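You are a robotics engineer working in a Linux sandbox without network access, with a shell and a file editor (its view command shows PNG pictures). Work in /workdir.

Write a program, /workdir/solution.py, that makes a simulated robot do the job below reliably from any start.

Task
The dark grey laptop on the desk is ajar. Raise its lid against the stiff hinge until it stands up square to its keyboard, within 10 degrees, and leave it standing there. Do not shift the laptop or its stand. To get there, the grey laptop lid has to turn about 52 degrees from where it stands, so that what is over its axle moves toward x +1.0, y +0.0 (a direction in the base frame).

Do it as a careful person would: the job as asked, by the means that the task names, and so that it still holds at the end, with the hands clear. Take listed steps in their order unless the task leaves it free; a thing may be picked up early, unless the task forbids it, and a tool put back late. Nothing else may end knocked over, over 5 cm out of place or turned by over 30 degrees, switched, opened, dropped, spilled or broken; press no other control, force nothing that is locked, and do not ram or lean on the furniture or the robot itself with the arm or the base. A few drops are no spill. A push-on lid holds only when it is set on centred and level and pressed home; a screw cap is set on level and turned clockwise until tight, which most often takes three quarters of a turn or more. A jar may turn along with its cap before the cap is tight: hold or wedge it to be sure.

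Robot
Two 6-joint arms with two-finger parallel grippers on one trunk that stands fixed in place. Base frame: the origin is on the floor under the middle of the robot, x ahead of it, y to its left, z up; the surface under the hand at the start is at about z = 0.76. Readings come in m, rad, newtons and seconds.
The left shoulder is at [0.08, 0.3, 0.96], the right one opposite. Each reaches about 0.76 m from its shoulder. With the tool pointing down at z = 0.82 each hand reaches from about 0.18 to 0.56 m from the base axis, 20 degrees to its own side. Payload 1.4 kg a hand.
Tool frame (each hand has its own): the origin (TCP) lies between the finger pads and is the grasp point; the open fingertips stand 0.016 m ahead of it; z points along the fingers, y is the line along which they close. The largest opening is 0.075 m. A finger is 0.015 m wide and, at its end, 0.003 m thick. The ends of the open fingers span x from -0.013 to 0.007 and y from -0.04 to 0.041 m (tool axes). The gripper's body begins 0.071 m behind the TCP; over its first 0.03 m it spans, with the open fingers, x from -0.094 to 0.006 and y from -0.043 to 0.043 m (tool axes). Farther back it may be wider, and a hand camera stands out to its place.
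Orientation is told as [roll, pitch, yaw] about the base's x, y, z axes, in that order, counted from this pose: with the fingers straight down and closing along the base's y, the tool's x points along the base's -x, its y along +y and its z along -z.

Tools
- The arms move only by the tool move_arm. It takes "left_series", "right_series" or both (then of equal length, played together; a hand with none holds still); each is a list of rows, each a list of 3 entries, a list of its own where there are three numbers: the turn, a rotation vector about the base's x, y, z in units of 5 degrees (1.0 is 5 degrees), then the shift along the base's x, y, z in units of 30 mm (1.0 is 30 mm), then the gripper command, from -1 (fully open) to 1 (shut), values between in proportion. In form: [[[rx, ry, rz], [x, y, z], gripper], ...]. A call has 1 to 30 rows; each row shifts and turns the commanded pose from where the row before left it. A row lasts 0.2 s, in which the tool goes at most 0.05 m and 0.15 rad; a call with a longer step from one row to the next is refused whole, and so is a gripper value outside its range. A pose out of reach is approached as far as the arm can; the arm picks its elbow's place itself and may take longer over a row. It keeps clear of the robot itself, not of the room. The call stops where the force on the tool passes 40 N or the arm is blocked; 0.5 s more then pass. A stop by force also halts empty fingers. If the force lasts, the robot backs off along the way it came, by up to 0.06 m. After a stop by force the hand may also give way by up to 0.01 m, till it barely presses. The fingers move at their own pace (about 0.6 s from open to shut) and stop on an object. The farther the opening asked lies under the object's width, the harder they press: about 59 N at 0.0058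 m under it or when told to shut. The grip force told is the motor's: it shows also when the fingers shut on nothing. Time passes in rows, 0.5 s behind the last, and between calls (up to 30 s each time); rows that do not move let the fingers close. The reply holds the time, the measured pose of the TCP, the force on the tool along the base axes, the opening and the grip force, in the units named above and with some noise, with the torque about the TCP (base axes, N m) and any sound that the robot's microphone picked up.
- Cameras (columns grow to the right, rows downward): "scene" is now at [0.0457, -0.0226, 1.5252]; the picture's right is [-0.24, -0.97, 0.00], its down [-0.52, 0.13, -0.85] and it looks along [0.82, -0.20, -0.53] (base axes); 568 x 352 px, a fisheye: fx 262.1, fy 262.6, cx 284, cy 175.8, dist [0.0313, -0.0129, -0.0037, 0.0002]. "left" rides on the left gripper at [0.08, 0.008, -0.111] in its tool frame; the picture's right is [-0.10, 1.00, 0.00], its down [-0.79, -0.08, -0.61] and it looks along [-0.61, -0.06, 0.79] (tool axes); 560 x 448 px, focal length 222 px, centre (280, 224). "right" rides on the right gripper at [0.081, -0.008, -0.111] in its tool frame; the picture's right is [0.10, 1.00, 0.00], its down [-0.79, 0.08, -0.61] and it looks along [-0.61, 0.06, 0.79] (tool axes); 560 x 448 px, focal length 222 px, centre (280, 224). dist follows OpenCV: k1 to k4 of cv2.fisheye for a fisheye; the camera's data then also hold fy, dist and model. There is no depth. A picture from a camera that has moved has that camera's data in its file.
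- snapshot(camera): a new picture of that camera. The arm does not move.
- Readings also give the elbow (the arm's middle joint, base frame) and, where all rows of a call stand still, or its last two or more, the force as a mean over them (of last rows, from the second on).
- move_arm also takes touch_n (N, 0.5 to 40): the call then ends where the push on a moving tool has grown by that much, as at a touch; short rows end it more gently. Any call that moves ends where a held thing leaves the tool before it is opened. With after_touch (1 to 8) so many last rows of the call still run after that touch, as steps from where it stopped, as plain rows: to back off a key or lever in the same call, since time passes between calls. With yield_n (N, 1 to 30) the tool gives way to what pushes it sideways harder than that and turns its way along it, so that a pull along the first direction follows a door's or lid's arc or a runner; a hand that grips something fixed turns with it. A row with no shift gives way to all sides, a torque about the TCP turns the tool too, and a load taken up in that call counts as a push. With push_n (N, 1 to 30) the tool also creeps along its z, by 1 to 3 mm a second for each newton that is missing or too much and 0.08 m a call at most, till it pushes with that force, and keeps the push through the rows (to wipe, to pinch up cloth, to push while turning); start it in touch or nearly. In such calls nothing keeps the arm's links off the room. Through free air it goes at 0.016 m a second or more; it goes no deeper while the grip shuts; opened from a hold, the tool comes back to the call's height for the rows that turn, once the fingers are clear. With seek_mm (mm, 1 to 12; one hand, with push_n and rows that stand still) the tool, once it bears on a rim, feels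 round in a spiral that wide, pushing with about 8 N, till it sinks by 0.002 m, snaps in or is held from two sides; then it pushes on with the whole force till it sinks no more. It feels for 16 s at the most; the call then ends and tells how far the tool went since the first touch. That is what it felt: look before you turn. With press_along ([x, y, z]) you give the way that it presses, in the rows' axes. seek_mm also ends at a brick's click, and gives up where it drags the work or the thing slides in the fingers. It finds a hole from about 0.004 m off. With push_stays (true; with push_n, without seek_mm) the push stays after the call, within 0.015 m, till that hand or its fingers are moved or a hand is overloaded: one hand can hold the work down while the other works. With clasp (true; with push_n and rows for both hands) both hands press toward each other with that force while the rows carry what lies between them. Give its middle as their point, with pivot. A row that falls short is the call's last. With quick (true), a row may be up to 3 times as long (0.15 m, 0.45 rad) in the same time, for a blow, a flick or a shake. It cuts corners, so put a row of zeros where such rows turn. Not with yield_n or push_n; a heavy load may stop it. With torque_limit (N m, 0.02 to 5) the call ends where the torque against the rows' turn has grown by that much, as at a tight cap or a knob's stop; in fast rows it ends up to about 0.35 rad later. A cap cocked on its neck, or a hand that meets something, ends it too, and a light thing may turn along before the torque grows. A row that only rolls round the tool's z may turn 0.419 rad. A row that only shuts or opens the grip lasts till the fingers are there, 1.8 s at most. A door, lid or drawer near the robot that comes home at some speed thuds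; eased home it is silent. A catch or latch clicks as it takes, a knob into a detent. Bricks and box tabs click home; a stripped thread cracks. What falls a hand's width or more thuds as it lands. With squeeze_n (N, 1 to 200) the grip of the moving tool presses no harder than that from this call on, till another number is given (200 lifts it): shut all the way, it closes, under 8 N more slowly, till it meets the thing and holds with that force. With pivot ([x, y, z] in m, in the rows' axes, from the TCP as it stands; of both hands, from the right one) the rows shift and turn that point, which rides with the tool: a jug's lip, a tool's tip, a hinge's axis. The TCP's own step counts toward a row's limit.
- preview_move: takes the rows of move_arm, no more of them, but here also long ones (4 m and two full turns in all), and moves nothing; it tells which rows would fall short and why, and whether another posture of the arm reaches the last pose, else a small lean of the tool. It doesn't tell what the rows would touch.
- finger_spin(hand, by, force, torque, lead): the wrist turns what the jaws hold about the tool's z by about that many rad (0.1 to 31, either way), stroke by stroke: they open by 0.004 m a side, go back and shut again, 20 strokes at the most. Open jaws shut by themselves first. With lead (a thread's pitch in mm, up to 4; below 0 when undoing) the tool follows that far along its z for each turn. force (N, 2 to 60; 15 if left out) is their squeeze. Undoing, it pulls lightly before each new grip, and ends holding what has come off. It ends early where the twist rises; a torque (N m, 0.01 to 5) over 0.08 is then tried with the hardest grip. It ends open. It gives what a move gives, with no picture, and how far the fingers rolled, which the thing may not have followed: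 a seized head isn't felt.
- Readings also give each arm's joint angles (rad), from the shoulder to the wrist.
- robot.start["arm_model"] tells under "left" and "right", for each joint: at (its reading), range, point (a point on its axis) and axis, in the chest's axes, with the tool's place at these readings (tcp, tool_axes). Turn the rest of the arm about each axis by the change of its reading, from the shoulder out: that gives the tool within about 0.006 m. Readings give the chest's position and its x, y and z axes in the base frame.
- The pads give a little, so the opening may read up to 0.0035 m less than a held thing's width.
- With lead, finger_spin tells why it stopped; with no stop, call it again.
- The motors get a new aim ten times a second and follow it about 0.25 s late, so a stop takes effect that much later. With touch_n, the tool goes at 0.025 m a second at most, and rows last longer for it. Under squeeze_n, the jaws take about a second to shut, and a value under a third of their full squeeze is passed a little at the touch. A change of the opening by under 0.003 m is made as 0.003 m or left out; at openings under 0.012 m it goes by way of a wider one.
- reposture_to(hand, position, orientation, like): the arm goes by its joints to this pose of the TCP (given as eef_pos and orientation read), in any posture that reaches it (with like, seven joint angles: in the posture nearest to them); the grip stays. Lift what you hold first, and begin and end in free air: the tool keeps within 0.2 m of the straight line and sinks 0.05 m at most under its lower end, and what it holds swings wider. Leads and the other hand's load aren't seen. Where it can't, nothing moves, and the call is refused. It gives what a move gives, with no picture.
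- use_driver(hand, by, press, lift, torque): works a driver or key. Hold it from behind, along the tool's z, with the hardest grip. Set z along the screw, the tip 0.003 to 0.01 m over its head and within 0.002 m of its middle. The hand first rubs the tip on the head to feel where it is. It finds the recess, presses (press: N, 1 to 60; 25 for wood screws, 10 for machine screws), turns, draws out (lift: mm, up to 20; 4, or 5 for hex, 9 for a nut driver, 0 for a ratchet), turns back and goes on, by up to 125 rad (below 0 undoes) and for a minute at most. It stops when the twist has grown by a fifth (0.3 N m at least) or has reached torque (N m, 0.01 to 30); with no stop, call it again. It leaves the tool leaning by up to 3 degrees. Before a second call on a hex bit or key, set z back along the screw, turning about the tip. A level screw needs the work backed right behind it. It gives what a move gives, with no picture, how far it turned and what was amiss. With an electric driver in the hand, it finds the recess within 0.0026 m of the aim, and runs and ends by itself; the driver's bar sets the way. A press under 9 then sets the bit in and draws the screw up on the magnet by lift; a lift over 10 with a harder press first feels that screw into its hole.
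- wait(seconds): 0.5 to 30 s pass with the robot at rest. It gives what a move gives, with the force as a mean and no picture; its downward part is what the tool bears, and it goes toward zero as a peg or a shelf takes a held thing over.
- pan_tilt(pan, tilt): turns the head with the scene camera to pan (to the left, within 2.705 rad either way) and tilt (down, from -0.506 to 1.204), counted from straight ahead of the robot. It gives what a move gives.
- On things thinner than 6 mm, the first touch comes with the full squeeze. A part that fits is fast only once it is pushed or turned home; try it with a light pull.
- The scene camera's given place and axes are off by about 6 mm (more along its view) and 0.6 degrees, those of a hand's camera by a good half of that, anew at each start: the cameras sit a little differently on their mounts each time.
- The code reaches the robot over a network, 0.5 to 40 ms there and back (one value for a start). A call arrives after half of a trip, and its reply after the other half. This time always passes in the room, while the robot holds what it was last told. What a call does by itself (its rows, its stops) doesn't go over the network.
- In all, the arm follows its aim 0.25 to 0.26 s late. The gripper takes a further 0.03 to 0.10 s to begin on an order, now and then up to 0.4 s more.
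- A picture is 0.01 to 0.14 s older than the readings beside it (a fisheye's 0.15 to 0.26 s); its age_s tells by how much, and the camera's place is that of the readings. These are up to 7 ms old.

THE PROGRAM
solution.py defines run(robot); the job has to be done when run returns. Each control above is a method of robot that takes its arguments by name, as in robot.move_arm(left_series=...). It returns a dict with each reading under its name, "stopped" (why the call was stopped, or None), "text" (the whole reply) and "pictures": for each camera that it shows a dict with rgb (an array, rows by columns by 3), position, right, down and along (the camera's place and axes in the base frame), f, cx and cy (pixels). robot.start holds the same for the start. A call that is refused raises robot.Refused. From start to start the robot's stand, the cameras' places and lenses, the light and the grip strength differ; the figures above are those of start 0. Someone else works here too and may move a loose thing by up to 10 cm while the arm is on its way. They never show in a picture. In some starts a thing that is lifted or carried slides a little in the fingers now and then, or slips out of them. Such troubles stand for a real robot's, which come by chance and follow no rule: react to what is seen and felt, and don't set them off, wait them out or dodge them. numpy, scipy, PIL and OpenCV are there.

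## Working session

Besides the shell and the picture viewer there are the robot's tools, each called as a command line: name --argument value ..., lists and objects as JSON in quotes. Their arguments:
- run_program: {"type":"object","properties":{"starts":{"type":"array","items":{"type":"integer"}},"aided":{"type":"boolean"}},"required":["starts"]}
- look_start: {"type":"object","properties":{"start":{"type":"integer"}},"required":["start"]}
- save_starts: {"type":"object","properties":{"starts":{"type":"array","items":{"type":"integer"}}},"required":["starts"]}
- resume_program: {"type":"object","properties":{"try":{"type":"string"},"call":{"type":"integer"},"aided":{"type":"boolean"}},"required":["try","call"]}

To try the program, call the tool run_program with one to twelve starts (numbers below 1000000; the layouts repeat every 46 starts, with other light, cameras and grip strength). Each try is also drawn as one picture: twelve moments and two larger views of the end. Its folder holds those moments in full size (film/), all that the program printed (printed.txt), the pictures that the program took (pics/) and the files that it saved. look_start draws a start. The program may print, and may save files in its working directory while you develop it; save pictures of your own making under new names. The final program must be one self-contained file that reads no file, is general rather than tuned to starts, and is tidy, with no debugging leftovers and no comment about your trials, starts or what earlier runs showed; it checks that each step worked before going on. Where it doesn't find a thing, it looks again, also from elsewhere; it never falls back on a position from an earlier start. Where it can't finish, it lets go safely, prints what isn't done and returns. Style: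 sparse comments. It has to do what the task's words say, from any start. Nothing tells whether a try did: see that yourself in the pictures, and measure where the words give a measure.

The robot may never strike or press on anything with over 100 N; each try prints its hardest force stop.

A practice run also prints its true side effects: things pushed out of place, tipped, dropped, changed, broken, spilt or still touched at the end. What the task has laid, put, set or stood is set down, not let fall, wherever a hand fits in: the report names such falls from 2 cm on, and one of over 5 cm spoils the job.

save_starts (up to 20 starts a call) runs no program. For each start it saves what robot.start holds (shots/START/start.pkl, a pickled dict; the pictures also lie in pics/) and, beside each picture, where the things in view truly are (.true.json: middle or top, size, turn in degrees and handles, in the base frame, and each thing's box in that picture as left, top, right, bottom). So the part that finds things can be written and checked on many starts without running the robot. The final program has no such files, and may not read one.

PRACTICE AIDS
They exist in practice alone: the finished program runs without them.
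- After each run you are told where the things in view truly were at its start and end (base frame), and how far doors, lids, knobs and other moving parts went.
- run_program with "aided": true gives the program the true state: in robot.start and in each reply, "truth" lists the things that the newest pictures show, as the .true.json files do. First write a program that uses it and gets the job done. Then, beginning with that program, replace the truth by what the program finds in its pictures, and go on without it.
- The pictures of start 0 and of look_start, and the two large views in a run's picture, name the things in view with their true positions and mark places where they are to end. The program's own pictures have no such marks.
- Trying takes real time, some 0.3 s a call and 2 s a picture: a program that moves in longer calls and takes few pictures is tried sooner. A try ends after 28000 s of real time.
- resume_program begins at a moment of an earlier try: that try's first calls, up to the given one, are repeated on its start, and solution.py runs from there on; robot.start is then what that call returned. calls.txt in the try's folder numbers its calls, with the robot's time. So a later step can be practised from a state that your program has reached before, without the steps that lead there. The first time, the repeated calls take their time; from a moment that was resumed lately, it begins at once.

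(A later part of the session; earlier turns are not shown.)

```bash
cd /workdir; python3 -c "
import json,pickle
for s in range(60):
    t=json.load(open(f'shots/{s}/pics/000_scene.true.json'))
    d=pickle.load(open(f'shots/{s}/start.pkl','rb'))
    p=d['pictures']
    for x in t['things']:
        if x['name']=='grey laptop lid': print(s,x['pivot'],x['axis'],x['handles'],x['now'],d['head pan, tilt'],p['scene']['position'],p['scene']['f'],p['scene']['rgb'].shape,p['right']['f'],p['right']['position'],d['right_eef_pos'])
names={}
for s in range(0,46,3):
  for c in ['scene','left','right']:
    t=json.load(open(f'shots/{s}/pics/000_{c}.true.json'))
    for x in t['things']:
        x.pop('box',0); names[x['name']]=x
for k in names: print(names[k])
"
python3 -c "
import pickle,cv2,numpy as np
im=pickle.load(open(f'shots/8/start.pkl','rb'))['pictures']['scene']['rgb']
cv2.imwrite('pics/z8.png',cv2.resize(im[60:190,200:400,::-1],None,fx=7,fy=7,interpolation=cv2.INTER_CUBIC))
"
```

```text
0 [0.811, 0.041, 0.87] [0.03, 1.0, 0.0] [[0.625, 0.047, 0.923]] 38.0 [-0.243, 0.56] [ 0.0457 -0.0226  1.5252] 262.1 (352, 568, 3) 221.9 [ 0.3159 -0.3075  0.994 ] [0.3964, -0.3002, 0.8843]
1 [0.811, -0.059, 0.87] [0.03, 1.0, 0.0] [[0.625, -0.053, 0.923]] 38.0 [0.311, 0.649] [0.041  0.0279 1.5169] 262.1 (352, 568, 3) 221.9 [ 0.3173 -0.308   0.9941] [0.399, -0.301, 0.8851]
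2 [0.811, -0.009, 0.87] [0.03, 1.0, 0.0] [[0.625, -0.003, 0.923]] 38.0 [-0.321, 0.445] [ 0.0463 -0.0306  1.5362] 262.1 (352, 568, 3) 221.9 [ 0.3164 -0.3057  0.9936] [0.3971, -0.2983, 0.8845]
3 [0.811, 0.041, 0.87] [0.03, 1.0, 0.0] [[0.625, 0.047, 0.923]] 38.0 [0.119, 0.782] [0.039  0.0102 1.5053] 262.1 (352, 568, 3) 221.9 [ 0.3169 -0.3064  0.9946] [0.3981, -0.2996, 0.8854]
4 [0.811, -0.059, 0.87] [0.03, 1.0, 0.0] [[0.625, -0.053, 0.923]] 38.0 [-0.286, 0.836] [ 0.0335 -0.0233  1.5006] 262.1 (352, 568, 3) 221.9 [ 0.3167 -0.3054  0.9939] [0.3976, -0.2975, 0.8842]
5 [0.811, -0.009, 0.87] [0.03, 1.0, 0.0] [[0.625, -0.003, 0.923]] 38.0 [-0.042, 0.403] [ 0.0519 -0.0041  1.5404] 262.1 (352, 568, 3) 221.9 [ 0.3166 -0.3074  0.9937] [0.3973, -0.3005, 0.8843]
6 [0.811, 0.041, 0.87] [0.03, 1.0, 0.0] [[0.625, 0.047, 0.923]] 38.0 [-0.307, 0.784] [ 0.0355 -0.0259  1.5051] 262.1 (352, 568, 3) 221.9 [ 0.3169 -0.3068  0.9945] [0.3984, -0.3005, 0.8854]
7 [0.811, -0.059, 0.87] [0.03, 1.0, 0.0] [[0.625, -0.053, 0.923]] 38.0 [-0.503, 0.997] [ 0.018  -0.0352  1.4881] 262.1 (352, 568, 3) 221.9 [ 0.3167 -0.3083  0.9939] [0.3978, -0.3015, 0.8846]
8 [0.811, -0.009, 0.87] [0.03, 1.0, 0.0] [[0.625, -0.003, 0.923]] 38.0 [0.052, 0.974] [0.0284 0.0039 1.4898] 262.1 (352, 568, 3) 221.9 [ 0.3168 -0.3076  0.9939] [0.3979, -0.3019, 0.8843]
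9 [0.811, 0.041, 0.87] [0.03, 1.0, 0.0] [[0.625, 0.047, 0.923]] 38.0 [-0.197, 0.464] [ 0.049  -0.019   1.5344] 262.1 (352, 568, 3) 221.9 [ 0.3159 -0.3086  0.9936] [0.3967, -0.3029, 0.8843]
10 [0.811, -0.059, 0.87] [0.03, 1.0, 0.0] [[0.625, -0.053, 0.923]] 38.0 [0.012, 0.469] [5.0800e-02 1.1000e-03 1.5339e+00] 262.1 (352, 568, 3) 221.9 [ 0.3164 -0.3086  0.9942] [0.3968, -0.3027, 0.8843]
11 [0.811, -0.009, 0.87] [0.03, 1.0, 0.0] [[0.625, -0.003, 0.923]] 38.0 [0.099, 0.374] [0.0519 0.0097 1.5433] 262.1 (352, 568, 3) 221.9 [ 0.3176 -0.3085  0.9933] [0.3994, -0.3013, 0.8843]
12 [0.811, 0.041, 0.87] [0.03, 1.0, 0.0] [[0.625, 0.047, 0.923]] 38.0 [0.213, 0.702] [0.0413 0.0189 1.5122] 262.1 (352, 568, 3) 221.9 [ 0.3166 -0.307   0.9944] [0.3983, -0.3005, 0.8855]
13 [0.811, -0.059, 0.87] [0.03, 1.0, 0.0] [[0.625, -0.053, 0.923]] 38.0 [0.148, 1.014] [0.0251 0.0105 1.4869] 262.1 (352, 568, 3) 221.9 [ 0.3155 -0.3089  0.9946] [0.3951, -0.3035, 0.8841]
14 [0.811, -0.009, 0.87] [0.03, 1.0, 0.0] [[0.625, -0.003, 0.923]] 38.0 [-0.154, 0.771] [ 0.0391 -0.0132  1.5061] 262.1 (352, 568, 3) 221.9 [ 0.3167 -0.3091  0.9938] [0.3974, -0.3031, 0.8841]
15 [0.811, 0.041, 0.87] [0.03, 1.0, 0.0] [[0.625, 0.047, 0.923]] 38.0 [0.176, 0.365] [0.051  0.0172 1.5442] 262.1 (352, 568, 3) 221.9 [ 0.316  -0.3084  0.9968] [0.3961, -0.3014, 0.8869]
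16 [0.811, -0.059, 0.87] [0.03, 1.0, 0.0] [[0.625, -0.053, 0.923]] 38.0 [-0.103, 0.679] [ 0.0438 -0.0094  1.5142] 262.1 (352, 568, 3) 221.9 [ 0.3163 -0.3079  0.9941] [0.3971, -0.301, 0.8844]
17 [0.811, -0.009, 0.87] [0.03, 1.0, 0.0] [[0.625, -0.003, 0.923]] 38.0 [0.065, 0.4] [0.0518 0.0064 1.5408] 262.1 (352, 568, 3) 221.9 [ 0.3164 -0.3065  0.9947] [0.3974, -0.2999, 0.8851]
18 [0.811, 0.041, 0.87] [0.03, 1.0, 0.0] [[0.625, 0.047, 0.923]] 38.0 [-0.082, 0.553] [ 0.0484 -0.0078  1.5259] 262.1 (352, 568, 3) 221.9 [ 0.317  -0.3086  0.9937] [0.3982, -0.303, 0.8844]
19 [0.811, -0.059, 0.87] [0.03, 1.0, 0.0] [[0.625, -0.053, 0.923]] 38.0 [-0.12, 0.833] [ 0.0363 -0.01    1.501 ] 262.1 (352, 568, 3) 221.9 [ 0.3152 -0.3055  0.9928] [0.3965, -0.2972, 0.8841]
20 [0.811, -0.009, 0.87] [0.03, 1.0, 0.0] [[0.625, -0.003, 0.923]] 38.0 [-0.199, 0.574] [ 0.0462 -0.0185  1.5238] 262.1 (352, 568, 3) 221.9 [ 0.3171 -0.3082  0.9935] [0.3985, -0.3018, 0.8844]
21 [0.811, 0.041, 0.87] [0.03, 1.0, 0.0] [[0.625, 0.047, 0.923]] 38.0 [0.384, 1.112] [0.0142 0.0243 1.4801] 262.1 (352, 568, 3) 221.9 [ 0.316  -0.3089  0.9943] [0.3963, -0.3031, 0.8844]
22 [0.811, -0.059, 0.87] [0.03, 1.0, 0.0] [[0.625, -0.053, 0.923]] 38.0 [-0.545, 0.897] [ 0.0219 -0.0411  1.4956] 262.1 (352, 568, 3) 221.9 [ 0.3168 -0.3056  0.9935] [0.3977, -0.2981, 0.8839]
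23 [0.811, -0.009, 0.87] [0.03, 1.0, 0.0] [[0.625, -0.003, 0.923]] 38.0 [-0.281, 1.15] [ 0.0135 -0.0172  1.4777] 262.1 (352, 568, 3) 221.9 [ 0.3161 -0.307   0.9939] [0.3969, -0.2994, 0.8843]
24 [0.811, 0.041, 0.87] [0.03, 1.0, 0.0] [[0.625, 0.047, 0.923]] 38.0 [-0.136, 0.609] [ 0.0461 -0.0126  1.5207] 262.1 (352, 568, 3) 221.9 [ 0.3165 -0.3085  0.9941] [0.3975, -0.3022, 0.8846]
25 [0.811, -0.059, 0.87] [0.03, 1.0, 0.0] [[0.625, -0.053, 0.923]] 38.0 [0.063, 0.442] [0.0512 0.0061 1.5367] 262.1 (352, 568, 3) 221.9 [ 0.3165 -0.3053  0.9938] [0.397, -0.2969, 0.8844]
26 [0.811, -0.009, 0.87] [0.03, 1.0, 0.0] [[0.625, -0.003, 0.923]] 38.0 [-0.141, 1.114] [ 0.018  -0.0092  1.48  ] 262.1 (352, 568, 3) 221.9 [ 0.3173 -0.3088  0.9935] [0.3986, -0.3034, 0.8842]
27 [0.811, 0.041, 0.87] [0.03, 1.0, 0.0] [[0.625, 0.047, 0.923]] 38.0 [0.398, 0.653] [0.0382 0.0354 1.5166] 262.1 (352, 568, 3) 221.9 [ 0.3174 -0.3052  0.9931] [0.3986, -0.2973, 0.8839]
28 [0.811, -0.059, 0.87] [0.03, 1.0, 0.0] [[0.625, -0.053, 0.923]] 38.0 [0.164, 0.412] [0.0505 0.016  1.5396] 262.1 (352, 568, 3) 221.9 [ 0.3168 -0.3084  0.9939] [0.3975, -0.3024, 0.8845]
29 [0.811, -0.009, 0.87] [0.03, 1.0, 0.0] [[0.625, -0.003, 0.923]] 38.0 [-0.248, 0.597] [ 0.0445 -0.0229  1.5219] 262.1 (352, 568, 3) 221.9 [ 0.316  -0.3088  0.9943] [0.3961, -0.302, 0.8844]
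30 [0.811, 0.041, 0.87] [0.03, 1.0, 0.0] [[0.625, 0.047, 0.923]] 38.0 [0.129, 0.616] [0.0459 0.0119 1.52  ] 262.1 (352, 568, 3) 221.9 [ 0.3163 -0.306   0.9948] [0.3971, -0.2995, 0.8854]
31 [0.811, -0.059, 0.87] [0.03, 1.0, 0.0] [[0.625, -0.053, 0.923]] 38.0 [-0.347, 0.627] [ 0.0408 -0.0313  1.5191] 262.1 (352, 568, 3) 221.9 [ 0.3143 -0.305   0.9949] [0.3931, -0.2973, 0.8839]
32 [0.811, -0.009, 0.87] [0.03, 1.0, 0.0] [[0.625, -0.003, 0.923]] 38.0 [0.337, 0.742] [0.0367 0.0289 1.5087] 262.1 (352, 568, 3) 221.9 [ 0.3166 -0.3089  0.994 ] [0.3972, -0.3027, 0.8842]
33 [0.811, -0.059, 0.87] [0.03, 1.0, 0.0] [[0.625, -0.053, 0.923]] 38.0 [-0.091, 0.845] [ 0.036  -0.0075  1.4999] 262.1 (352, 568, 3) 221.9 [ 0.3167 -0.3075  0.9936] [0.3973, -0.3006, 0.8841]
34 [0.811, -0.009, 0.87] [0.03, 1.0, 0.0] [[0.625, -0.003, 0.923]] 38.0 [-0.466, 0.935] [ 0.0252 -0.0357  1.489 ] 262.1 (352, 568, 3) 221.9 [ 0.3164 -0.3079  0.9938] [0.397, -0.3014, 0.884]
35 [0.811, -0.009, 0.87] [0.03, 1.0, 0.0] [[0.625, -0.003, 0.923]] 38.0 [-0.41, 0.405] [ 0.0439 -0.0391  1.5402] 262.1 (352, 568, 3) 221.9 [ 0.3162 -0.3081  0.9939] [0.3964, -0.3008, 0.8842]
36 [0.811, -0.009, 0.87] [0.03, 1.0, 0.0] [[0.625, -0.003, 0.923]] 38.0 [0.264, 0.974] [0.026  0.0195 1.4898] 262.1 (352, 568, 3) 221.9 [ 0.3172 -0.3085  0.9934] [0.3986, -0.3019, 0.8841]
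37 [0.811, -0.009, 0.87] [0.03, 1.0, 0.0] [[0.625, -0.003, 0.923]] 38.0 [0.094, 1.026] [0.0247 0.0067 1.486 ] 262.1 (352, 568, 3) 221.9 [ 0.3175 -0.3065  0.9947] [0.3992, -0.2998, 0.886]
38 [0.811, -0.009, 0.87] [0.03, 1.0, 0.0] [[0.625, -0.003, 0.923]] 38.0 [-0.475, 0.866] [ 0.0262 -0.0371  1.4982] 262.1 (352, 568, 3) 221.9 [ 0.3164 -0.3078  0.9937] [0.3973, -0.3008, 0.8842]
39 [0.811, -0.009, 0.87] [0.03, 1.0, 0.0] [[0.625, -0.003, 0.923]] 38.0 [-0.009, 0.494] [ 5.0200e-02 -9.0000e-04  1.5315e+00] 262.1 (352, 568, 3) 221.9 [ 0.3156 -0.3064  0.994 ] [0.398, -0.2998, 0.8857]
40 [0.811, -0.009, 0.87] [0.03, 1.0, 0.0] [[0.625, -0.003, 0.923]] 38.0 [0.147, 0.517] [0.0487 0.014  1.5295] 262.1 (352, 568, 3) 221.9 [ 0.3162 -0.3076  0.9937] [0.397, -0.3002, 0.8843]
41 [0.811, -0.009, 0.87] [0.03, 1.0, 0.0] [[0.625, -0.003, 0.923]] 38.0 [0.223, 0.428] [0.0492 0.0216 1.5381] 262.1 (352, 568, 3) 221.9 [ 0.3143 -0.3083  0.9951] [0.3933, -0.3021, 0.8843]
42 [0.811, -0.009, 0.87] [0.03, 1.0, 0.0] [[0.625, -0.003, 0.923]] 38.0 [0.187, 0.691] [0.0422 0.0167 1.5132] 262.1 (352, 568, 3) 221.9 [ 0.3161 -0.3086  0.994 ] [0.3966, -0.3027, 0.8843]
43 [0.811, -0.009, 0.87] [0.03, 1.0, 0.0] [[0.625, -0.003, 0.923]] 38.0 [-0.394, 1.162] [ 0.0103 -0.0234  1.4769] 262.1 (352, 568, 3) 221.9 [ 0.3165 -0.3079  0.9934] [0.398, -0.3016, 0.8843]
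44 [0.811, -0.009, 0.87] [0.03, 1.0, 0.0] [[0.625, -0.003, 0.923]] 38.0 [-0.192, 1.103] [ 0.0183 -0.0125  1.4806] 262.1 (352, 568, 3) 221.9 [ 0.3169 -0.3065  0.9945] [0.398, -0.3001, 0.8856]
45 [0.811, -0.009, 0.87] [0.03, 1.0, 0.0] [[0.625, -0.003, 0.923]] 38.0 [0.321, 0.508] [0.0451 0.0303 1.5303] 262.1 (352, 568, 3) 221.9 [ 0.3164 -0.3074  0.994 ] [0.3966, -0.3003, 0.8843]
46 [0.811, 0.041, 0.87] [0.03, 1.0, 0.0] [[0.625, 0.047, 0.923]] 38.0 [-0.269, 1.159] [ 0.0131 -0.0163  1.4772] 262.1 (352, 568, 3) 221.9 [ 0.3146 -0.3089  0.993 ] [0.3963, -0.3032, 0.8842]
47 [0.811, -0.059, 0.87] [0.03, 1.0, 0.0] [[0.625, -0.053, 0.923]] 38.0 [0.038, 0.613] [0.0467 0.0035 1.5202] 262.1 (352, 568, 3) 221.9 [ 0.3173 -0.3082  0.9937] [0.3987, -0.3015, 0.8844]
48 [0.811, -0.009, 0.87] [0.03, 1.0, 0.0] [[0.625, -0.003, 0.923]] 38.0 [-0.279, 0.651] [ 0.0419 -0.0252  1.5168] 262.1 (352, 568, 3) 221.9 [ 0.3166 -0.3079  0.9937] [0.3973, -0.3018, 0.8841]
49 [0.811, 0.041, 0.87] [0.03, 1.0, 0.0] [[0.625, 0.047, 0.923]] 38.0 [-0.124, 1.044] [ 0.0233 -0.0087  1.4847] 262.1 (352, 568, 3) 221.9 [ 0.3165 -0.3076  0.9937] [0.3973, -0.2999, 0.8842]
50 [0.811, -0.059, 0.87] [0.03, 1.0, 0.0] [[0.625, -0.053, 0.923]] 38.0 [-0.417, 0.597] [ 0.0393 -0.0378  1.5217] 262.1 (352, 568, 3) 221.9 [ 0.3168 -0.3055  0.9936] [0.3975, -0.2975, 0.8842]
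51 [0.811, -0.009, 0.87] [0.03, 1.0, 0.0] [[0.625, -0.003, 0.923]] 38.0 [0.218, 0.927] [0.0297 0.0168 1.4934] 262.1 (352, 568, 3) 221.9 [ 0.3167 -0.3075  0.9942] [0.3974, -0.3002, 0.8845]
52 [0.811, 0.041, 0.87] [0.03, 1.0, 0.0] [[0.625, 0.047, 0.923]] 38.0 [0.265, 0.407] [0.0485 0.0258 1.54  ] 262.1 (352, 568, 3) 221.9 [ 0.3171 -0.3059  0.9936] [0.3981, -0.2981, 0.8839]
53 [0.811, -0.059, 0.87] [0.03, 1.0, 0.0] [[0.625, -0.053, 0.923]] 38.0 [-0.195, 1.131] [ 0.0162 -0.0123  1.4789] 262.1 (352, 568, 3) 221.9 [ 0.3169 -0.3054  0.9936] [0.3977, -0.2972, 0.8843]
54 [0.811, -0.009, 0.87] [0.03, 1.0, 0.0] [[0.625, -0.003, 0.923]] 38.0 [0.01, 0.974] [2.8500e-02 8.0000e-04 1.4897e+00] 262.1 (352, 568, 3) 221.9 [ 0.3171 -0.3063  0.9939] [0.398, -0.2988, 0.885]
55 [0.811, 0.041, 0.87] [0.03, 1.0, 0.0] [[0.625, 0.047, 0.923]] 38.0 [-0.187, 1.091] [ 0.0194 -0.0123  1.4816] 262.1 (352, 568, 3) 221.9 [ 0.3164 -0.3085  0.9939] [0.3971, -0.3027, 0.8842]
56 [0.811, -0.059, 0.87] [0.03, 1.0, 0.0] [[0.625, -0.053, 0.923]] 38.0 [-0.372, 1.127] [ 0.0133 -0.0231  1.4791] 262.1 (352, 568, 3) 221.9 [ 0.3165 -0.3052  0.9939] [0.3967, -0.297, 0.8841]
57 [0.811, -0.009, 0.87] [0.03, 1.0, 0.0] [[0.625, -0.003, 0.923]] 38.0 [-0.344, 0.508] [ 0.0443 -0.0324  1.5301] 262.1 (352, 568, 3) 221.9 [ 0.3176 -0.3083  0.9931] [0.3992, -0.3013, 0.8844]
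58 [0.811, 0.041, 0.87] [0.03, 1.0, 0.0] [[0.625, 0.047, 0.923]] 38.0 [-0.19, 0.646] [ 0.044  -0.0173  1.5173] 262.1 (352, 568, 3) 221.9 [ 0.3165 -0.3082  0.9932] [0.3972, -0.3022, 0.8838]
59 [0.811, -0.059, 0.87] [0.03, 1.0, 0.0] [[0.625, -0.053, 0.923]] 38.0 [0.272, 0.963] [0.0265 0.0202 1.4905] 262.1 (352, 568, 3) 221.9 [ 0.3156 -0.3088  0.9947] [0.3952, -0.3034, 0.8843]
{'name': 'grey laptop lid', 'centre': [0.718, -0.006, 0.898], 'handles': [[0.625, -0.003, 0.923]], 'moves': 'turns', 'axis': [0.03, 1.0, 0.0], 'pivot': [0.811, -0.009, 0.87], 'now': 38.0, 'shut_open': [0.0, 100.0]}
{'name': 'mouse pad', 'centre': [0.578, -0.328, 0.762], 'size': [0.184, 0.256, 0.004], 'yaw': -98.0, 'tilt': 0, 'foot_top_z': [0.76, 0.764]}
{'name': 'computer mouse', 'centre': [0.615, -0.367, 0.781], 'size': [0.062, 0.102, 0.034], 'yaw': -100.0, 'tilt': 0, 'foot_top_z': [0.764, 0.798]}
{'name': 'fineliner pen', 'centre': [0.686, 0.393, 0.85], 'size': [0.009, 0.007, 0.168], 'yaw': 107.0, 'tilt': 9, 'foot_top_z': [0.766, 0.933]}
{'name': 'pen cup', 'centre': [0.695, 0.364, 0.807], 'size': [0.08, 0.08, 0.095], 'yaw': -90.0, 'tilt': 0, 'foot_top_z': [0.76, 0.855]}
{'name': 'notepad', 'centre': [0.782, 0.24, 0.763], 'size': [0.105, 0.148, 0.007], 'yaw': -96.0, 'tilt': 0, 'foot_top_z': [0.76, 0.767]}
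{'name': 'grey laptop', 'centre': [0.738, -0.057, 0.827], 'size': [0.355, 0.225, 0.014], 'yaw': -92.0, 'tilt': 23, 'foot_top_z': [0.777, 0.878]}
{'name': 'laptop stand', 'centre': [0.728, -0.056, 0.809], 'size': [0.222, 0.208, 0.098], 'yaw': -92.0, 'tilt': 0, 'foot_top_z': [0.76, 0.858]}
{'name': 'grey laptop power key', 'centre': [0.792, -0.161, 0.86], 'handles': [[0.791, -0.161, 0.862]], 'moves': 'slides', 'axis': [0.39, -0.01, -0.92], 'now': -0.0, 'shut_open': [0.0, 0.002]}
{'name': 'laptop charging plug', 'centre': [0.831, 0.188, 0.882], 'size': [0.016, 0.012, 0.018], 'yaw': -92.0, 'tilt': 23, 'foot_top_z': [0.871, 0.893]}
{'name': 'headset', 'centre': [0.731, 0.58, 0.781], 'size': [0.159, 0.139, 0.042], 'yaw': -80.0, 'tilt': 0, 'foot_top_z': [0.76, 0.802]}
{'name': 'round speaker', 'centre': [0.805, 0.435, 0.78], 'size': [0.098, 0.098, 0.04], 'yaw': -90.0, 'tilt': 0, 'foot_top_z': [0.76, 0.8]}
{'name': 'network plug', 'centre': [0.821, -0.187, 0.883], 'size': [0.015, 0.012, 0.02], 'yaw': -92.0, 'tilt': 23, 'foot_top_z': [0.871, 0.894]}
```

View /workdir/pics/z8.png

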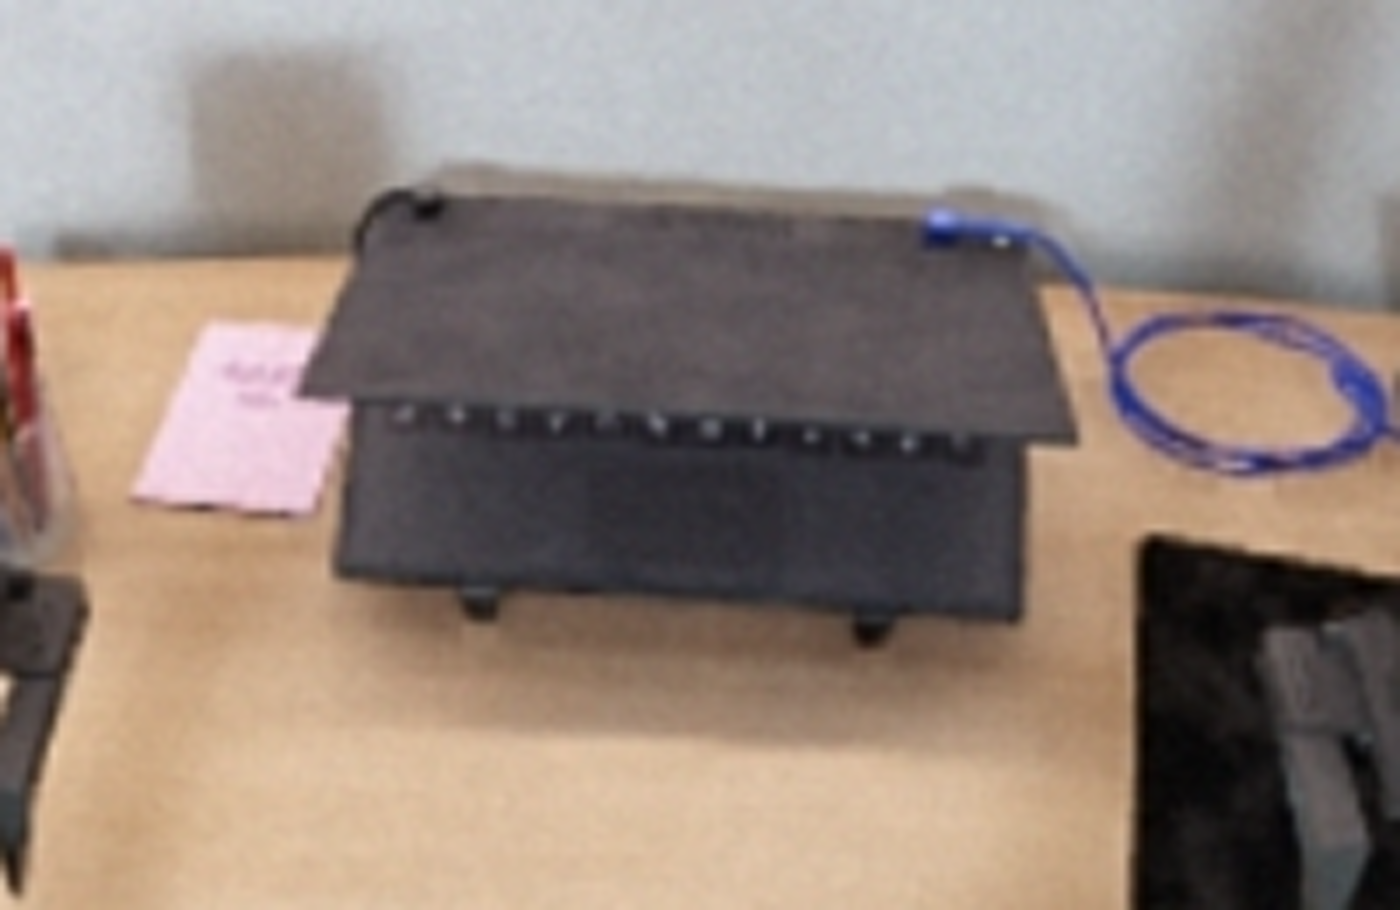

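```bash
mkdir -p /workdir/dev; cd /workdir; cat > dev/kin.py <<'E'
import pickle,numpy as np
from scipy.spatial.transform import Rotation as Rot
from scipy.optimize import least_squares
S=pickle.load(open('/workdir/shots/0/start.pkl','rb'))
def fk(hand,q,pts=False):
    m=S['arm_model'][hand]; R=np.eye(3); t=np.zeros(3); P=[]
    for a,p,q0,qi in zip(m['axis'],m['point'],m['at'],q):
        a=np.array(a);p=np.array(p)
        P.append(R@p+t+[0,0,.96])
        r=Rot.from_rotvec(a*(qi-q0)).as_matrix()
        t=t+R@(p-r@p); R=R@r
    T=R@np.array(m['tool_axes']).T; x=R@np.array(m['tcp'])+t+[0,0,.96]
    return (x,T,np.array(P)) if pts else (x,T)
def ik(hand,x,T,q0=None):
    m=S['arm_model'][hand]; r=np.array(m['range']); r[2]=[-1e-6,1e-6]
    q0=np.array(m['at']) if q0 is None else q0
    def f(q):
        a,b=fk(hand,q); return np.r_[a-x,0.2*Rot.from_matrix(b@T.T).as_rotvec()]
    s=least_squares(f,q0,bounds=r.T); return s.x,np.linalg.norm(s.fun)
def pose(yaw,down,roll):
    return (Rot.from_euler('z',yaw,degrees=True)*Rot.from_euler('y',down-90,degrees=True)).as_matrix()@np.diag([-1.,1,-1])@Rot.from_euler('z',roll,degrees=True).as_matrix()
if __name__=='__main__':
    np.set_printoptions(precision=3,suppress=True,linewidth=200)
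    for y in (0.045,-0.05):
      for yaw in (0,20):
        for down in (0,15,30):
          for roll in (90,):
            q=None;print(y,yaw,down,roll,pose(yaw,down,roll)[:,0])
            for a in (15,40,67,75):
                x=np.array([.811-.18*np.cos(np.radians(a)),y,.87+.18*np.sin(np.radians(a))+.03])
                q,e=ik('right',x,pose(yaw,down,roll),q); print('   ',a,x,q,round(e,4))
E
python3 dev/kin.py
```

```text
0.045 0 0 90 [-0.  1. -0.]
    15 [0.637 0.045 0.947] [ 0.632  0.984  0.     1.511 -0.924  2.203  1.571] 0.0
    40 [0.673 0.045 1.016] [ 0.593  0.94   0.     1.278 -0.647  2.164  1.571] 0.0
    67 [0.741 0.045 1.066] [ 0.528  1.207  0.     0.564 -0.205  2.096  1.569] 0.0033
    75 [0.764 0.045 1.074] [ 0.505  1.318  0.     0.337 -0.107  2.059  1.563] 0.0183
0.045 0 15 90 [-0.  1. -0.]
    15 [0.637 0.045 0.947] [ 0.626  0.865  0.     1.434 -0.409  2.172  1.756] 0.0
    40 [0.673 0.045 1.016] [ 0.587  0.888  0.     1.102 -0.108  2.135  1.741] 0.0
    67 [0.741 0.045 1.066] [0.52  1.195 0.    0.389 0.228 2.058 1.699] 0.019
    75 [0.764 0.045 1.074] [0.499 1.264 0.    0.275 0.228 2.028 1.68 ] 0.0366
0.045 0 30 90 [-0.  1. -0.]
    15 [0.637 0.045 0.947] [0.607 0.869 0.    1.175 0.14  2.088 1.905] 0.0
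    40 [0.673 0.045 1.016] [0.57  1.013 0.    0.646 0.501 2.055 1.876] 0.0027
    67 [0.741 0.045 1.066] [0.505 1.183 0.    0.294 0.512 1.986 1.796] 0.0472
    75 [0.764 0.045 1.074] [0.486 1.218 0.    0.252 0.466 1.966 1.776] 0.0643
0.045 20 0 90 [-0.342  0.94  -0.   ]
    15 [0.637 0.045 0.947] [ 0.515  0.959  0.     1.564 -0.953  1.737  1.571] 0.0
    40 [0.673 0.045 1.016] [ 0.482  0.915  0.     1.326 -0.67   1.704  1.571] 0.0
    67 [0.741 0.045 1.066] [ 0.43   1.186  0.     0.604 -0.222  1.653  1.571] 0.0025
    75 [0.764 0.045 1.074] [ 0.416  1.311  0.     0.348 -0.107  1.65   1.573] 0.017
0.045 20 15 90 [-0.342  0.94  -0.   ]
    15 [0.637 0.045 0.947] [ 0.513  0.842  0.     1.494 -0.501  1.729  1.614] 0.0
    40 [0.673 0.045 1.016] [ 0.48   0.862  0.     1.164 -0.191  1.698  1.605] 0.0
    67 [0.741 0.045 1.066] [0.431 1.188 0.    0.404 0.198 1.658 1.596] 0.0168
    75 [0.764 0.045 1.074] [0.418 1.258 0.    0.288 0.204 1.657 1.597] 0.0353
0.045 20 30 90 [-0.342  0.94  -0.   ]
    15 [0.637 0.045 0.947] [0.508 0.84  0.    1.249 0.011 1.708 1.651] 0.0
    40 [0.673 0.045 1.016] [0.477 0.974 0.    0.732 0.387 1.681 1.635] 0.0013
    67 [0.741 0.045 1.066] [0.431 1.175 0.    0.313 0.465 1.659 1.626] 0.0457
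    75 [0.764 0.045 1.074] [0.418 1.217 0.    0.258 0.431 1.657 1.626] 0.0635
-0.05 0 0 90 [-0.  1. -0.]
    15 [ 0.637 -0.05   0.947] [ 0.465  0.847  0.     1.807 -1.082  2.035  1.571] 0.0
    40 [ 0.673 -0.05   1.016] [ 0.432  0.771  0.     1.597 -0.798  2.003  1.571] 0.0
    67 [ 0.741 -0.05   1.066] [ 0.381  0.938  0.     1.073 -0.441  1.952  1.571] 0.0
    75 [ 0.764 -0.05   1.074] [ 0.366  1.06   0.     0.81  -0.3    1.936  1.571] 0.0001
-0.05 0 15 90 [-0.  1. -0.]
    15 [ 0.637 -0.05   0.947] [ 0.459  0.705  0.     1.743 -0.587  2.013  1.698] 0.0
    40 [ 0.673 -0.05   1.016] [ 0.427  0.691  0.     1.458 -0.292  1.982  1.688] 0.0
    67 [ 0.741 -0.05   1.066] [0.377 0.959 0.    0.784 0.106 1.934 1.672] 0.0006
    75 [ 0.764 -0.05   1.074] [0.361 1.113 0.    0.483 0.23  1.917 1.664] 0.0074
-0.05 0 30 90 [-0.  1. -0.]
    15 [ 0.637 -0.05   0.947] [ 0.444  0.672  0.     1.533 -0.065  1.952  1.804] 0.0
    40 [ 0.673 -0.05   1.016] [0.414 0.741 0.    1.136 0.257 1.926 1.787] 0.0
    67 [ 0.741 -0.05   1.066] [0.365 1.07  0.    0.418 0.565 1.882 1.749] 0.0199
    75 [ 0.764 -0.05   1.074] [0.35  1.144 0.    0.303 0.551 1.869 1.735] 0.036
-0.05 20 0 90 [-0.342  0.94  -0.   ]
    15 [ 0.637 -0.05   0.947] [ 0.335  0.852  0.     1.796 -1.077  1.557  1.571] 0.0
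    40 [ 0.673 -0.05   1.016] [ 0.311  0.784  0.     1.574 -0.787  1.533  1.571] 0.0
    67 [ 0.741 -0.05   1.066] [ 0.274  0.971  0.     1.012 -0.412  1.496  1.571] 0.0
    75 [ 0.764 -0.05   1.074] [ 0.264  1.11   0.     0.716 -0.256  1.486  1.571] 0.0007
-0.05 20 15 90 [-0.342  0.94  -0.   ]
    15 [ 0.637 -0.05   0.947] [ 0.335  0.716  0.     1.733 -0.617  1.557  1.567] 0.0
    40 [ 0.673 -0.05   1.016] [ 0.312  0.708  0.     1.437 -0.312  1.535  1.561] 0.0
    67 [ 0.741 -0.05   1.066] [0.275 0.998 0.    0.72  0.111 1.501 1.553] 0.0016
    75 [ 0.764 -0.05   1.074] [0.267 1.132 0.    0.466 0.202 1.503 1.558] 0.0121
-0.05 20 30 90 [-0.342  0.94  -0.   ]
    15 [ 0.637 -0.05   0.947] [ 0.336  0.686  0.     1.522 -0.113  1.559  1.564] 0.0
    40 [ 0.673 -0.05   1.016] [0.313 0.762 0.    1.11  0.224 1.539 1.553] 0.0
    67 [ 0.741 -0.05   1.066] [0.281 1.065 0.    0.451 0.497 1.526 1.555] 0.0244
    75 [ 0.764 -0.05   1.074] [0.273 1.147 0.    0.316 0.503 1.531 1.563] 0.0405
```

```bash
cd /workdir; cat > solution.py <<'E'
import numpy as np, pickle
from scipy.spatial.transform import Rotation as Rot
np.set_printoptions(precision=4, suppress=True, linewidth=200)
DOWN = Rot.from_matrix(np.diag([-1., 1, -1]))
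def tool(yaw, down, roll):
    return Rot.from_euler('z', yaw, degrees=True) * Rot.from_euler('y', down - 90, degrees=True) * DOWN * Rot.from_euler('z', roll, degrees=True)
def read(r, h):
    return np.array(r[h + '_eef_pos']), Rot.from_euler('xyz', r[h + '_orientation']) * DOWN
class Arm:
    def __init__(s, robot, h):
        s.robot, s.h = robot, h
        s.p, s.R = read(robot.start, h)
    def go(s, p, R, g=-1, step=0.03, turn=0.12, hold=0, **kw):
        dp = np.array(p) - s.p; dr = (R * s.R.inv()).as_rotvec()
        n = max(1, int(np.ceil(max(np.linalg.norm(dp) / step, np.linalg.norm(dr) / turn))))
        rows = [[(dr / n / np.radians(5)).tolist(), (dp / n / 0.03).tolist(), g]] * n + [[[0,0,0],[0,0,0],g]] * hold
        r = s.robot.move_arm(**{s.h + '_series': rows}, **kw)
        s.p, s.R = np.array(p), R
        mp, mR = read(r, s.h)
        print(s.h, 't', r['clock'], 'cmd', s.p, 'err', mp - s.p, np.degrees((mR * R.inv()).as_rotvec()).round(1), 'F', r[s.h + '_wrist_force'], r['stopped'], list(r['pictures']))
        return r
def lid(r):
    for t in r.get('truth', []):
        if t['name'] == 'grey laptop lid': return t
def run(robot):
    print(type(robot.start['truth']))
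    r = robot.pan_tilt(pan=0.0, tilt=0.72); print(r['text'], list(r['pictures']))
    r = robot.snapshot(camera='scene'); print(r['text'])
    L = lid(r); print(L)
    P = np.array(L['pivot'])
    h = 'right' if P[1] < 0.01 else 'left'
    sg = 1 if h == 'right' else -1
    A = Arm(robot, h)
    y = P[1] - sg * 0.04
    R = tool(0, 0, 90 * sg)
    r = A.go(A.p + [0, 0, 0.08], A.R); print(r['text'])
    A.go([0.48, y - sg * 0.08, 1.0], R)
    A.go([0.55, y, 0.93], R)
    A.go(A.p, R, hold=2)
    A.go(A.p, R, hold=2)
    def tcp(a):
        a = np.radians(a)
        return np.array([P[0] - 0.175 * np.cos(a) - 0.016, y, P[2] + 0.175 * np.sin(a) + 0.0375])
    A.go(tcp(5), R, step=0.015)
    for a in range(10, 70, 5):
        r = A.go(tcp(a), R, step=0.005, hold=2)
        print(a, lid(r), [ (t['centre'], t['yaw'], t['tilt']) for t in r['truth'] if t['name'] in ('grey laptop','laptop stand')])
    A.go(A.p + [-0.12, 0, 0], R)
    r = robot.snapshot(camera='scene'); print(lid(r))
E
```

```text
(no output)
```

run_program --starts '[1]' --aided true

```text
start 1: the program ran to its end; ended at 34 s after 22 calls; force stops 0; side effects: grey laptop lid is still touched; picture: runs/005_start1/film.png
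truly, at the start (base frame, m): grey laptop lid middle [0.718, -0.056, 0.898], turned to 38.0 degrees (shut 0.0, open 100.0); mouse pad middle [0.578, -0.378, 0.762], turned -98.0 degrees; computer mouse middle [0.615, -0.417, 0.781], turned -100.0 degrees; fineliner pen middle [0.666, 0.314, 0.844], turned 179.0 degrees; fineliner pen middle [0.671, 0.298, 0.841], turned -145.0 degrees; fineliner pen middle [0.671, 0.332, 0.847], turned 143.0 degrees; fineliner pen middle [0.685, 0.286, 0.85], turned -109.0 degrees; pen cup middle [0.695, 0.314, 0.807], turned -90.0 degrees; fineliner pen middle [0.719, 0.331, 0.844], turned 35.0 degrees; fineliner pen middle [0.725, 0.314, 0.847], turned -1.0 degrees; headset middle [0.731, 0.53, 0.781], turned -80.0 degrees; grey laptop power key middle [0.792, -0.211, 0.86], slid to -0.0 (shut 0.0, open 0.002); notepad middle [0.782, 0.19, 0.763], turned -96.0 degrees; grey laptop middle [0.738, -0.057, 0.827], turned -92.0 degrees; laptop stand middle [0.728, -0.056, 0.809], turned -92.0 degrees; round speaker middle [0.805, 0.385, 0.78], turned -90.0 degrees
truly, at the end (base frame, m): grey laptop lid middle [0.683, -0.07, 0.901], turned to 39.4 degrees (shut 0.0, open 100.0); grey laptop middle [0.702, -0.072, 0.828], turned -97.0 degrees; laptop stand middle [0.693, -0.067, 0.809], turned -97.0 degrees; grey laptop power key middle [0.741, -0.231, 0.86], slid to -0.0 (shut 0.0, open 0.002); network plug middle [0.772, -0.209, 0.883], turned -97.0 degrees; laptop charging plug middle [0.808, 0.063, 0.882], turned -97.0 degrees; fineliner pen middle [0.666, 0.314, 0.844], turned 179.0 degrees; fineliner pen middle [0.671, 0.298, 0.841], turned -145.0 degrees; fineliner pen middle [0.671, 0.332, 0.847], turned 143.0 degrees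; fineliner pen middle [0.685, 0.286, 0.85], turned -109.0 degrees; pen cup middle [0.695, 0.314, 0.807], turned -90.0 degrees; fineliner pen middle [0.719, 0.331, 0.844], turned 35.0 degrees; fineliner pen middle [0.725, 0.314, 0.847], turned -1.0 degrees; mouse pad middle [0.578, -0.378, 0.762], turned -98.0 degrees; computer mouse middle [0.615, -0.417, 0.781], turned -100.0 degrees; notepad middle [0.782, 0.19, 0.763], turned -96.0 degrees
truly, parts that move: grey laptop lid turns from 0 (shut) to 100 (open) degrees: 38 at the start, 38 to 39.4 on the way, 39.4 at the end; grey laptop power key slides from 0 (shut) to 2 (open) mm: -0 at the start, -0 to -0 on the way, -0 at the end
87], 'now': 38.0, 'shut_open': [0.0, 100.0]} [([0.739, -0.057, 0.827], -92.0, 23), ([0.728, -0.056, 0.809], -92.0, 0)]
right t 25.8 cmd [ 0.6713 -0.099   1.0312] err [-0.0111  0.0038 -0.0653] [-3.7  9.9  0.9] F [-8.8, -2.2, -3.6] None []
45 {'name': 'grey laptop lid', 'centre': [0.72, -0.056, 0.898], 'handles': [[0.627, -0.054, 0.923]], 'moves': 'turns', 'axis': [0.03, 1.0, 0.0], 'pivot': [0.812, -0.059, 0.87], 'now': 38.0, 'shut_open': [0.0, 100.0]} [([0.74, -0.057, 0.827], -91.0, 23), ([0.729, -0.057, 0.809], -91.0, 0)]
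right t 27.6 cmd [ 0.6825 -0.099   1.0416] err [-0.0103 -0.0015 -0.0762] [-4.3 11.5 -0. ] F [-8.8, -2.4, -5.9] None []
50 {'name': 'grey laptop lid', 'centre': [0.726, -0.06, 0.898], 'handles': [[0.633, -0.062, 0.923]], 'moves': 'turns', 'axis': [-0.02, 1.0, 0.0], 'pivot': [0.818, -0.058, 0.87], 'now': 38.0, 'shut_open': [0.0, 100.0]} [([0.746, -0.06, 0.827], -89.0, 23), ([0.736, -0.06, 0.809], -89.0, 0)]
right t 29.3 cmd [ 0.6946 -0.099   1.0509] err [-0.0107 -0.0059 -0.0858] [-4.7 12.8 -0.7] F [-9.0, -3.2, -5.3] None []
55 {'name': 'grey laptop lid', 'centre': [0.732, -0.064, 0.898], 'handles': [[0.639, -0.07, 0.923]], 'moves': 'turns', 'axis': [-0.06, 1.0, 0.0], 'pivot': [0.824, -0.058, 0.87], 'now': 38.1, 'shut_open': [0.0, 100.0]} [([0.752, -0.062, 0.827], -86.0, 23), ([0.742, -0.063, 0.809], -86.0, 0)]
right t 31.1 cmd [ 0.7075 -0.099   1.0591] err [-0.0086 -0.0104 -0.0916] [-4.8 13.5 -1.4] F [-8.9, -3.6, -6.5] None []
60 {'name': 'grey laptop lid', 'centre': [0.741, -0.065, 0.899], 'handles': [[0.649, -0.075, 0.926]], 'moves': 'turns', 'axis': [-0.11, 0.99, 0.0], 'pivot': [0.833, -0.055, 0.871], 'now': 38.2, 'shut_open': [0.0, 100.0]} [([0.76, -0.063, 0.828], -84.0, 22), ([0.75, -0.064, 0.81], -84.0, 0)]
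right t 32.8 cmd [ 0.721  -0.099   1.0661] err [-0.0067 -0.0107 -0.0959] [-4.9 14.1 -1.4] F [-9.9, -4.3, -6.7] None []
65 {'name': 'grey laptop lid', 'centre': [0.752, -0.063, 0.901], 'handles': [[0.66, -0.077, 0.929]], 'moves': 'turns', 'axis': [-0.15, 0.99, 0.0], 'pivot': [0.843, -0.05, 0.871], 'now': 38.3, 'shut_open': [0.0, 100.0]} [([0.77, -0.061, 0.829], -81.0, 22), ([0.76, -0.061, 0.809], -82.0, 0)]
right t 34.1 cmd [ 0.601  -0.099   1.0661] err [-0.0034  0.0053 -0.0878] [-5.2 13.   1.6] F [9.2, 3.8, -9.6] None []
{'name': 'grey laptop lid', 'centre': [0.683, -0.07, 0.901], 'handles': [[0.592, -0.058, 0.93]], 'moves': 'turns', 'axis': [0.13, 0.99, 0.0], 'pivot': [0.774, -0.081, 0.87], 'now': 39.4, 'shut_open': [0.0, 100.0]}
```

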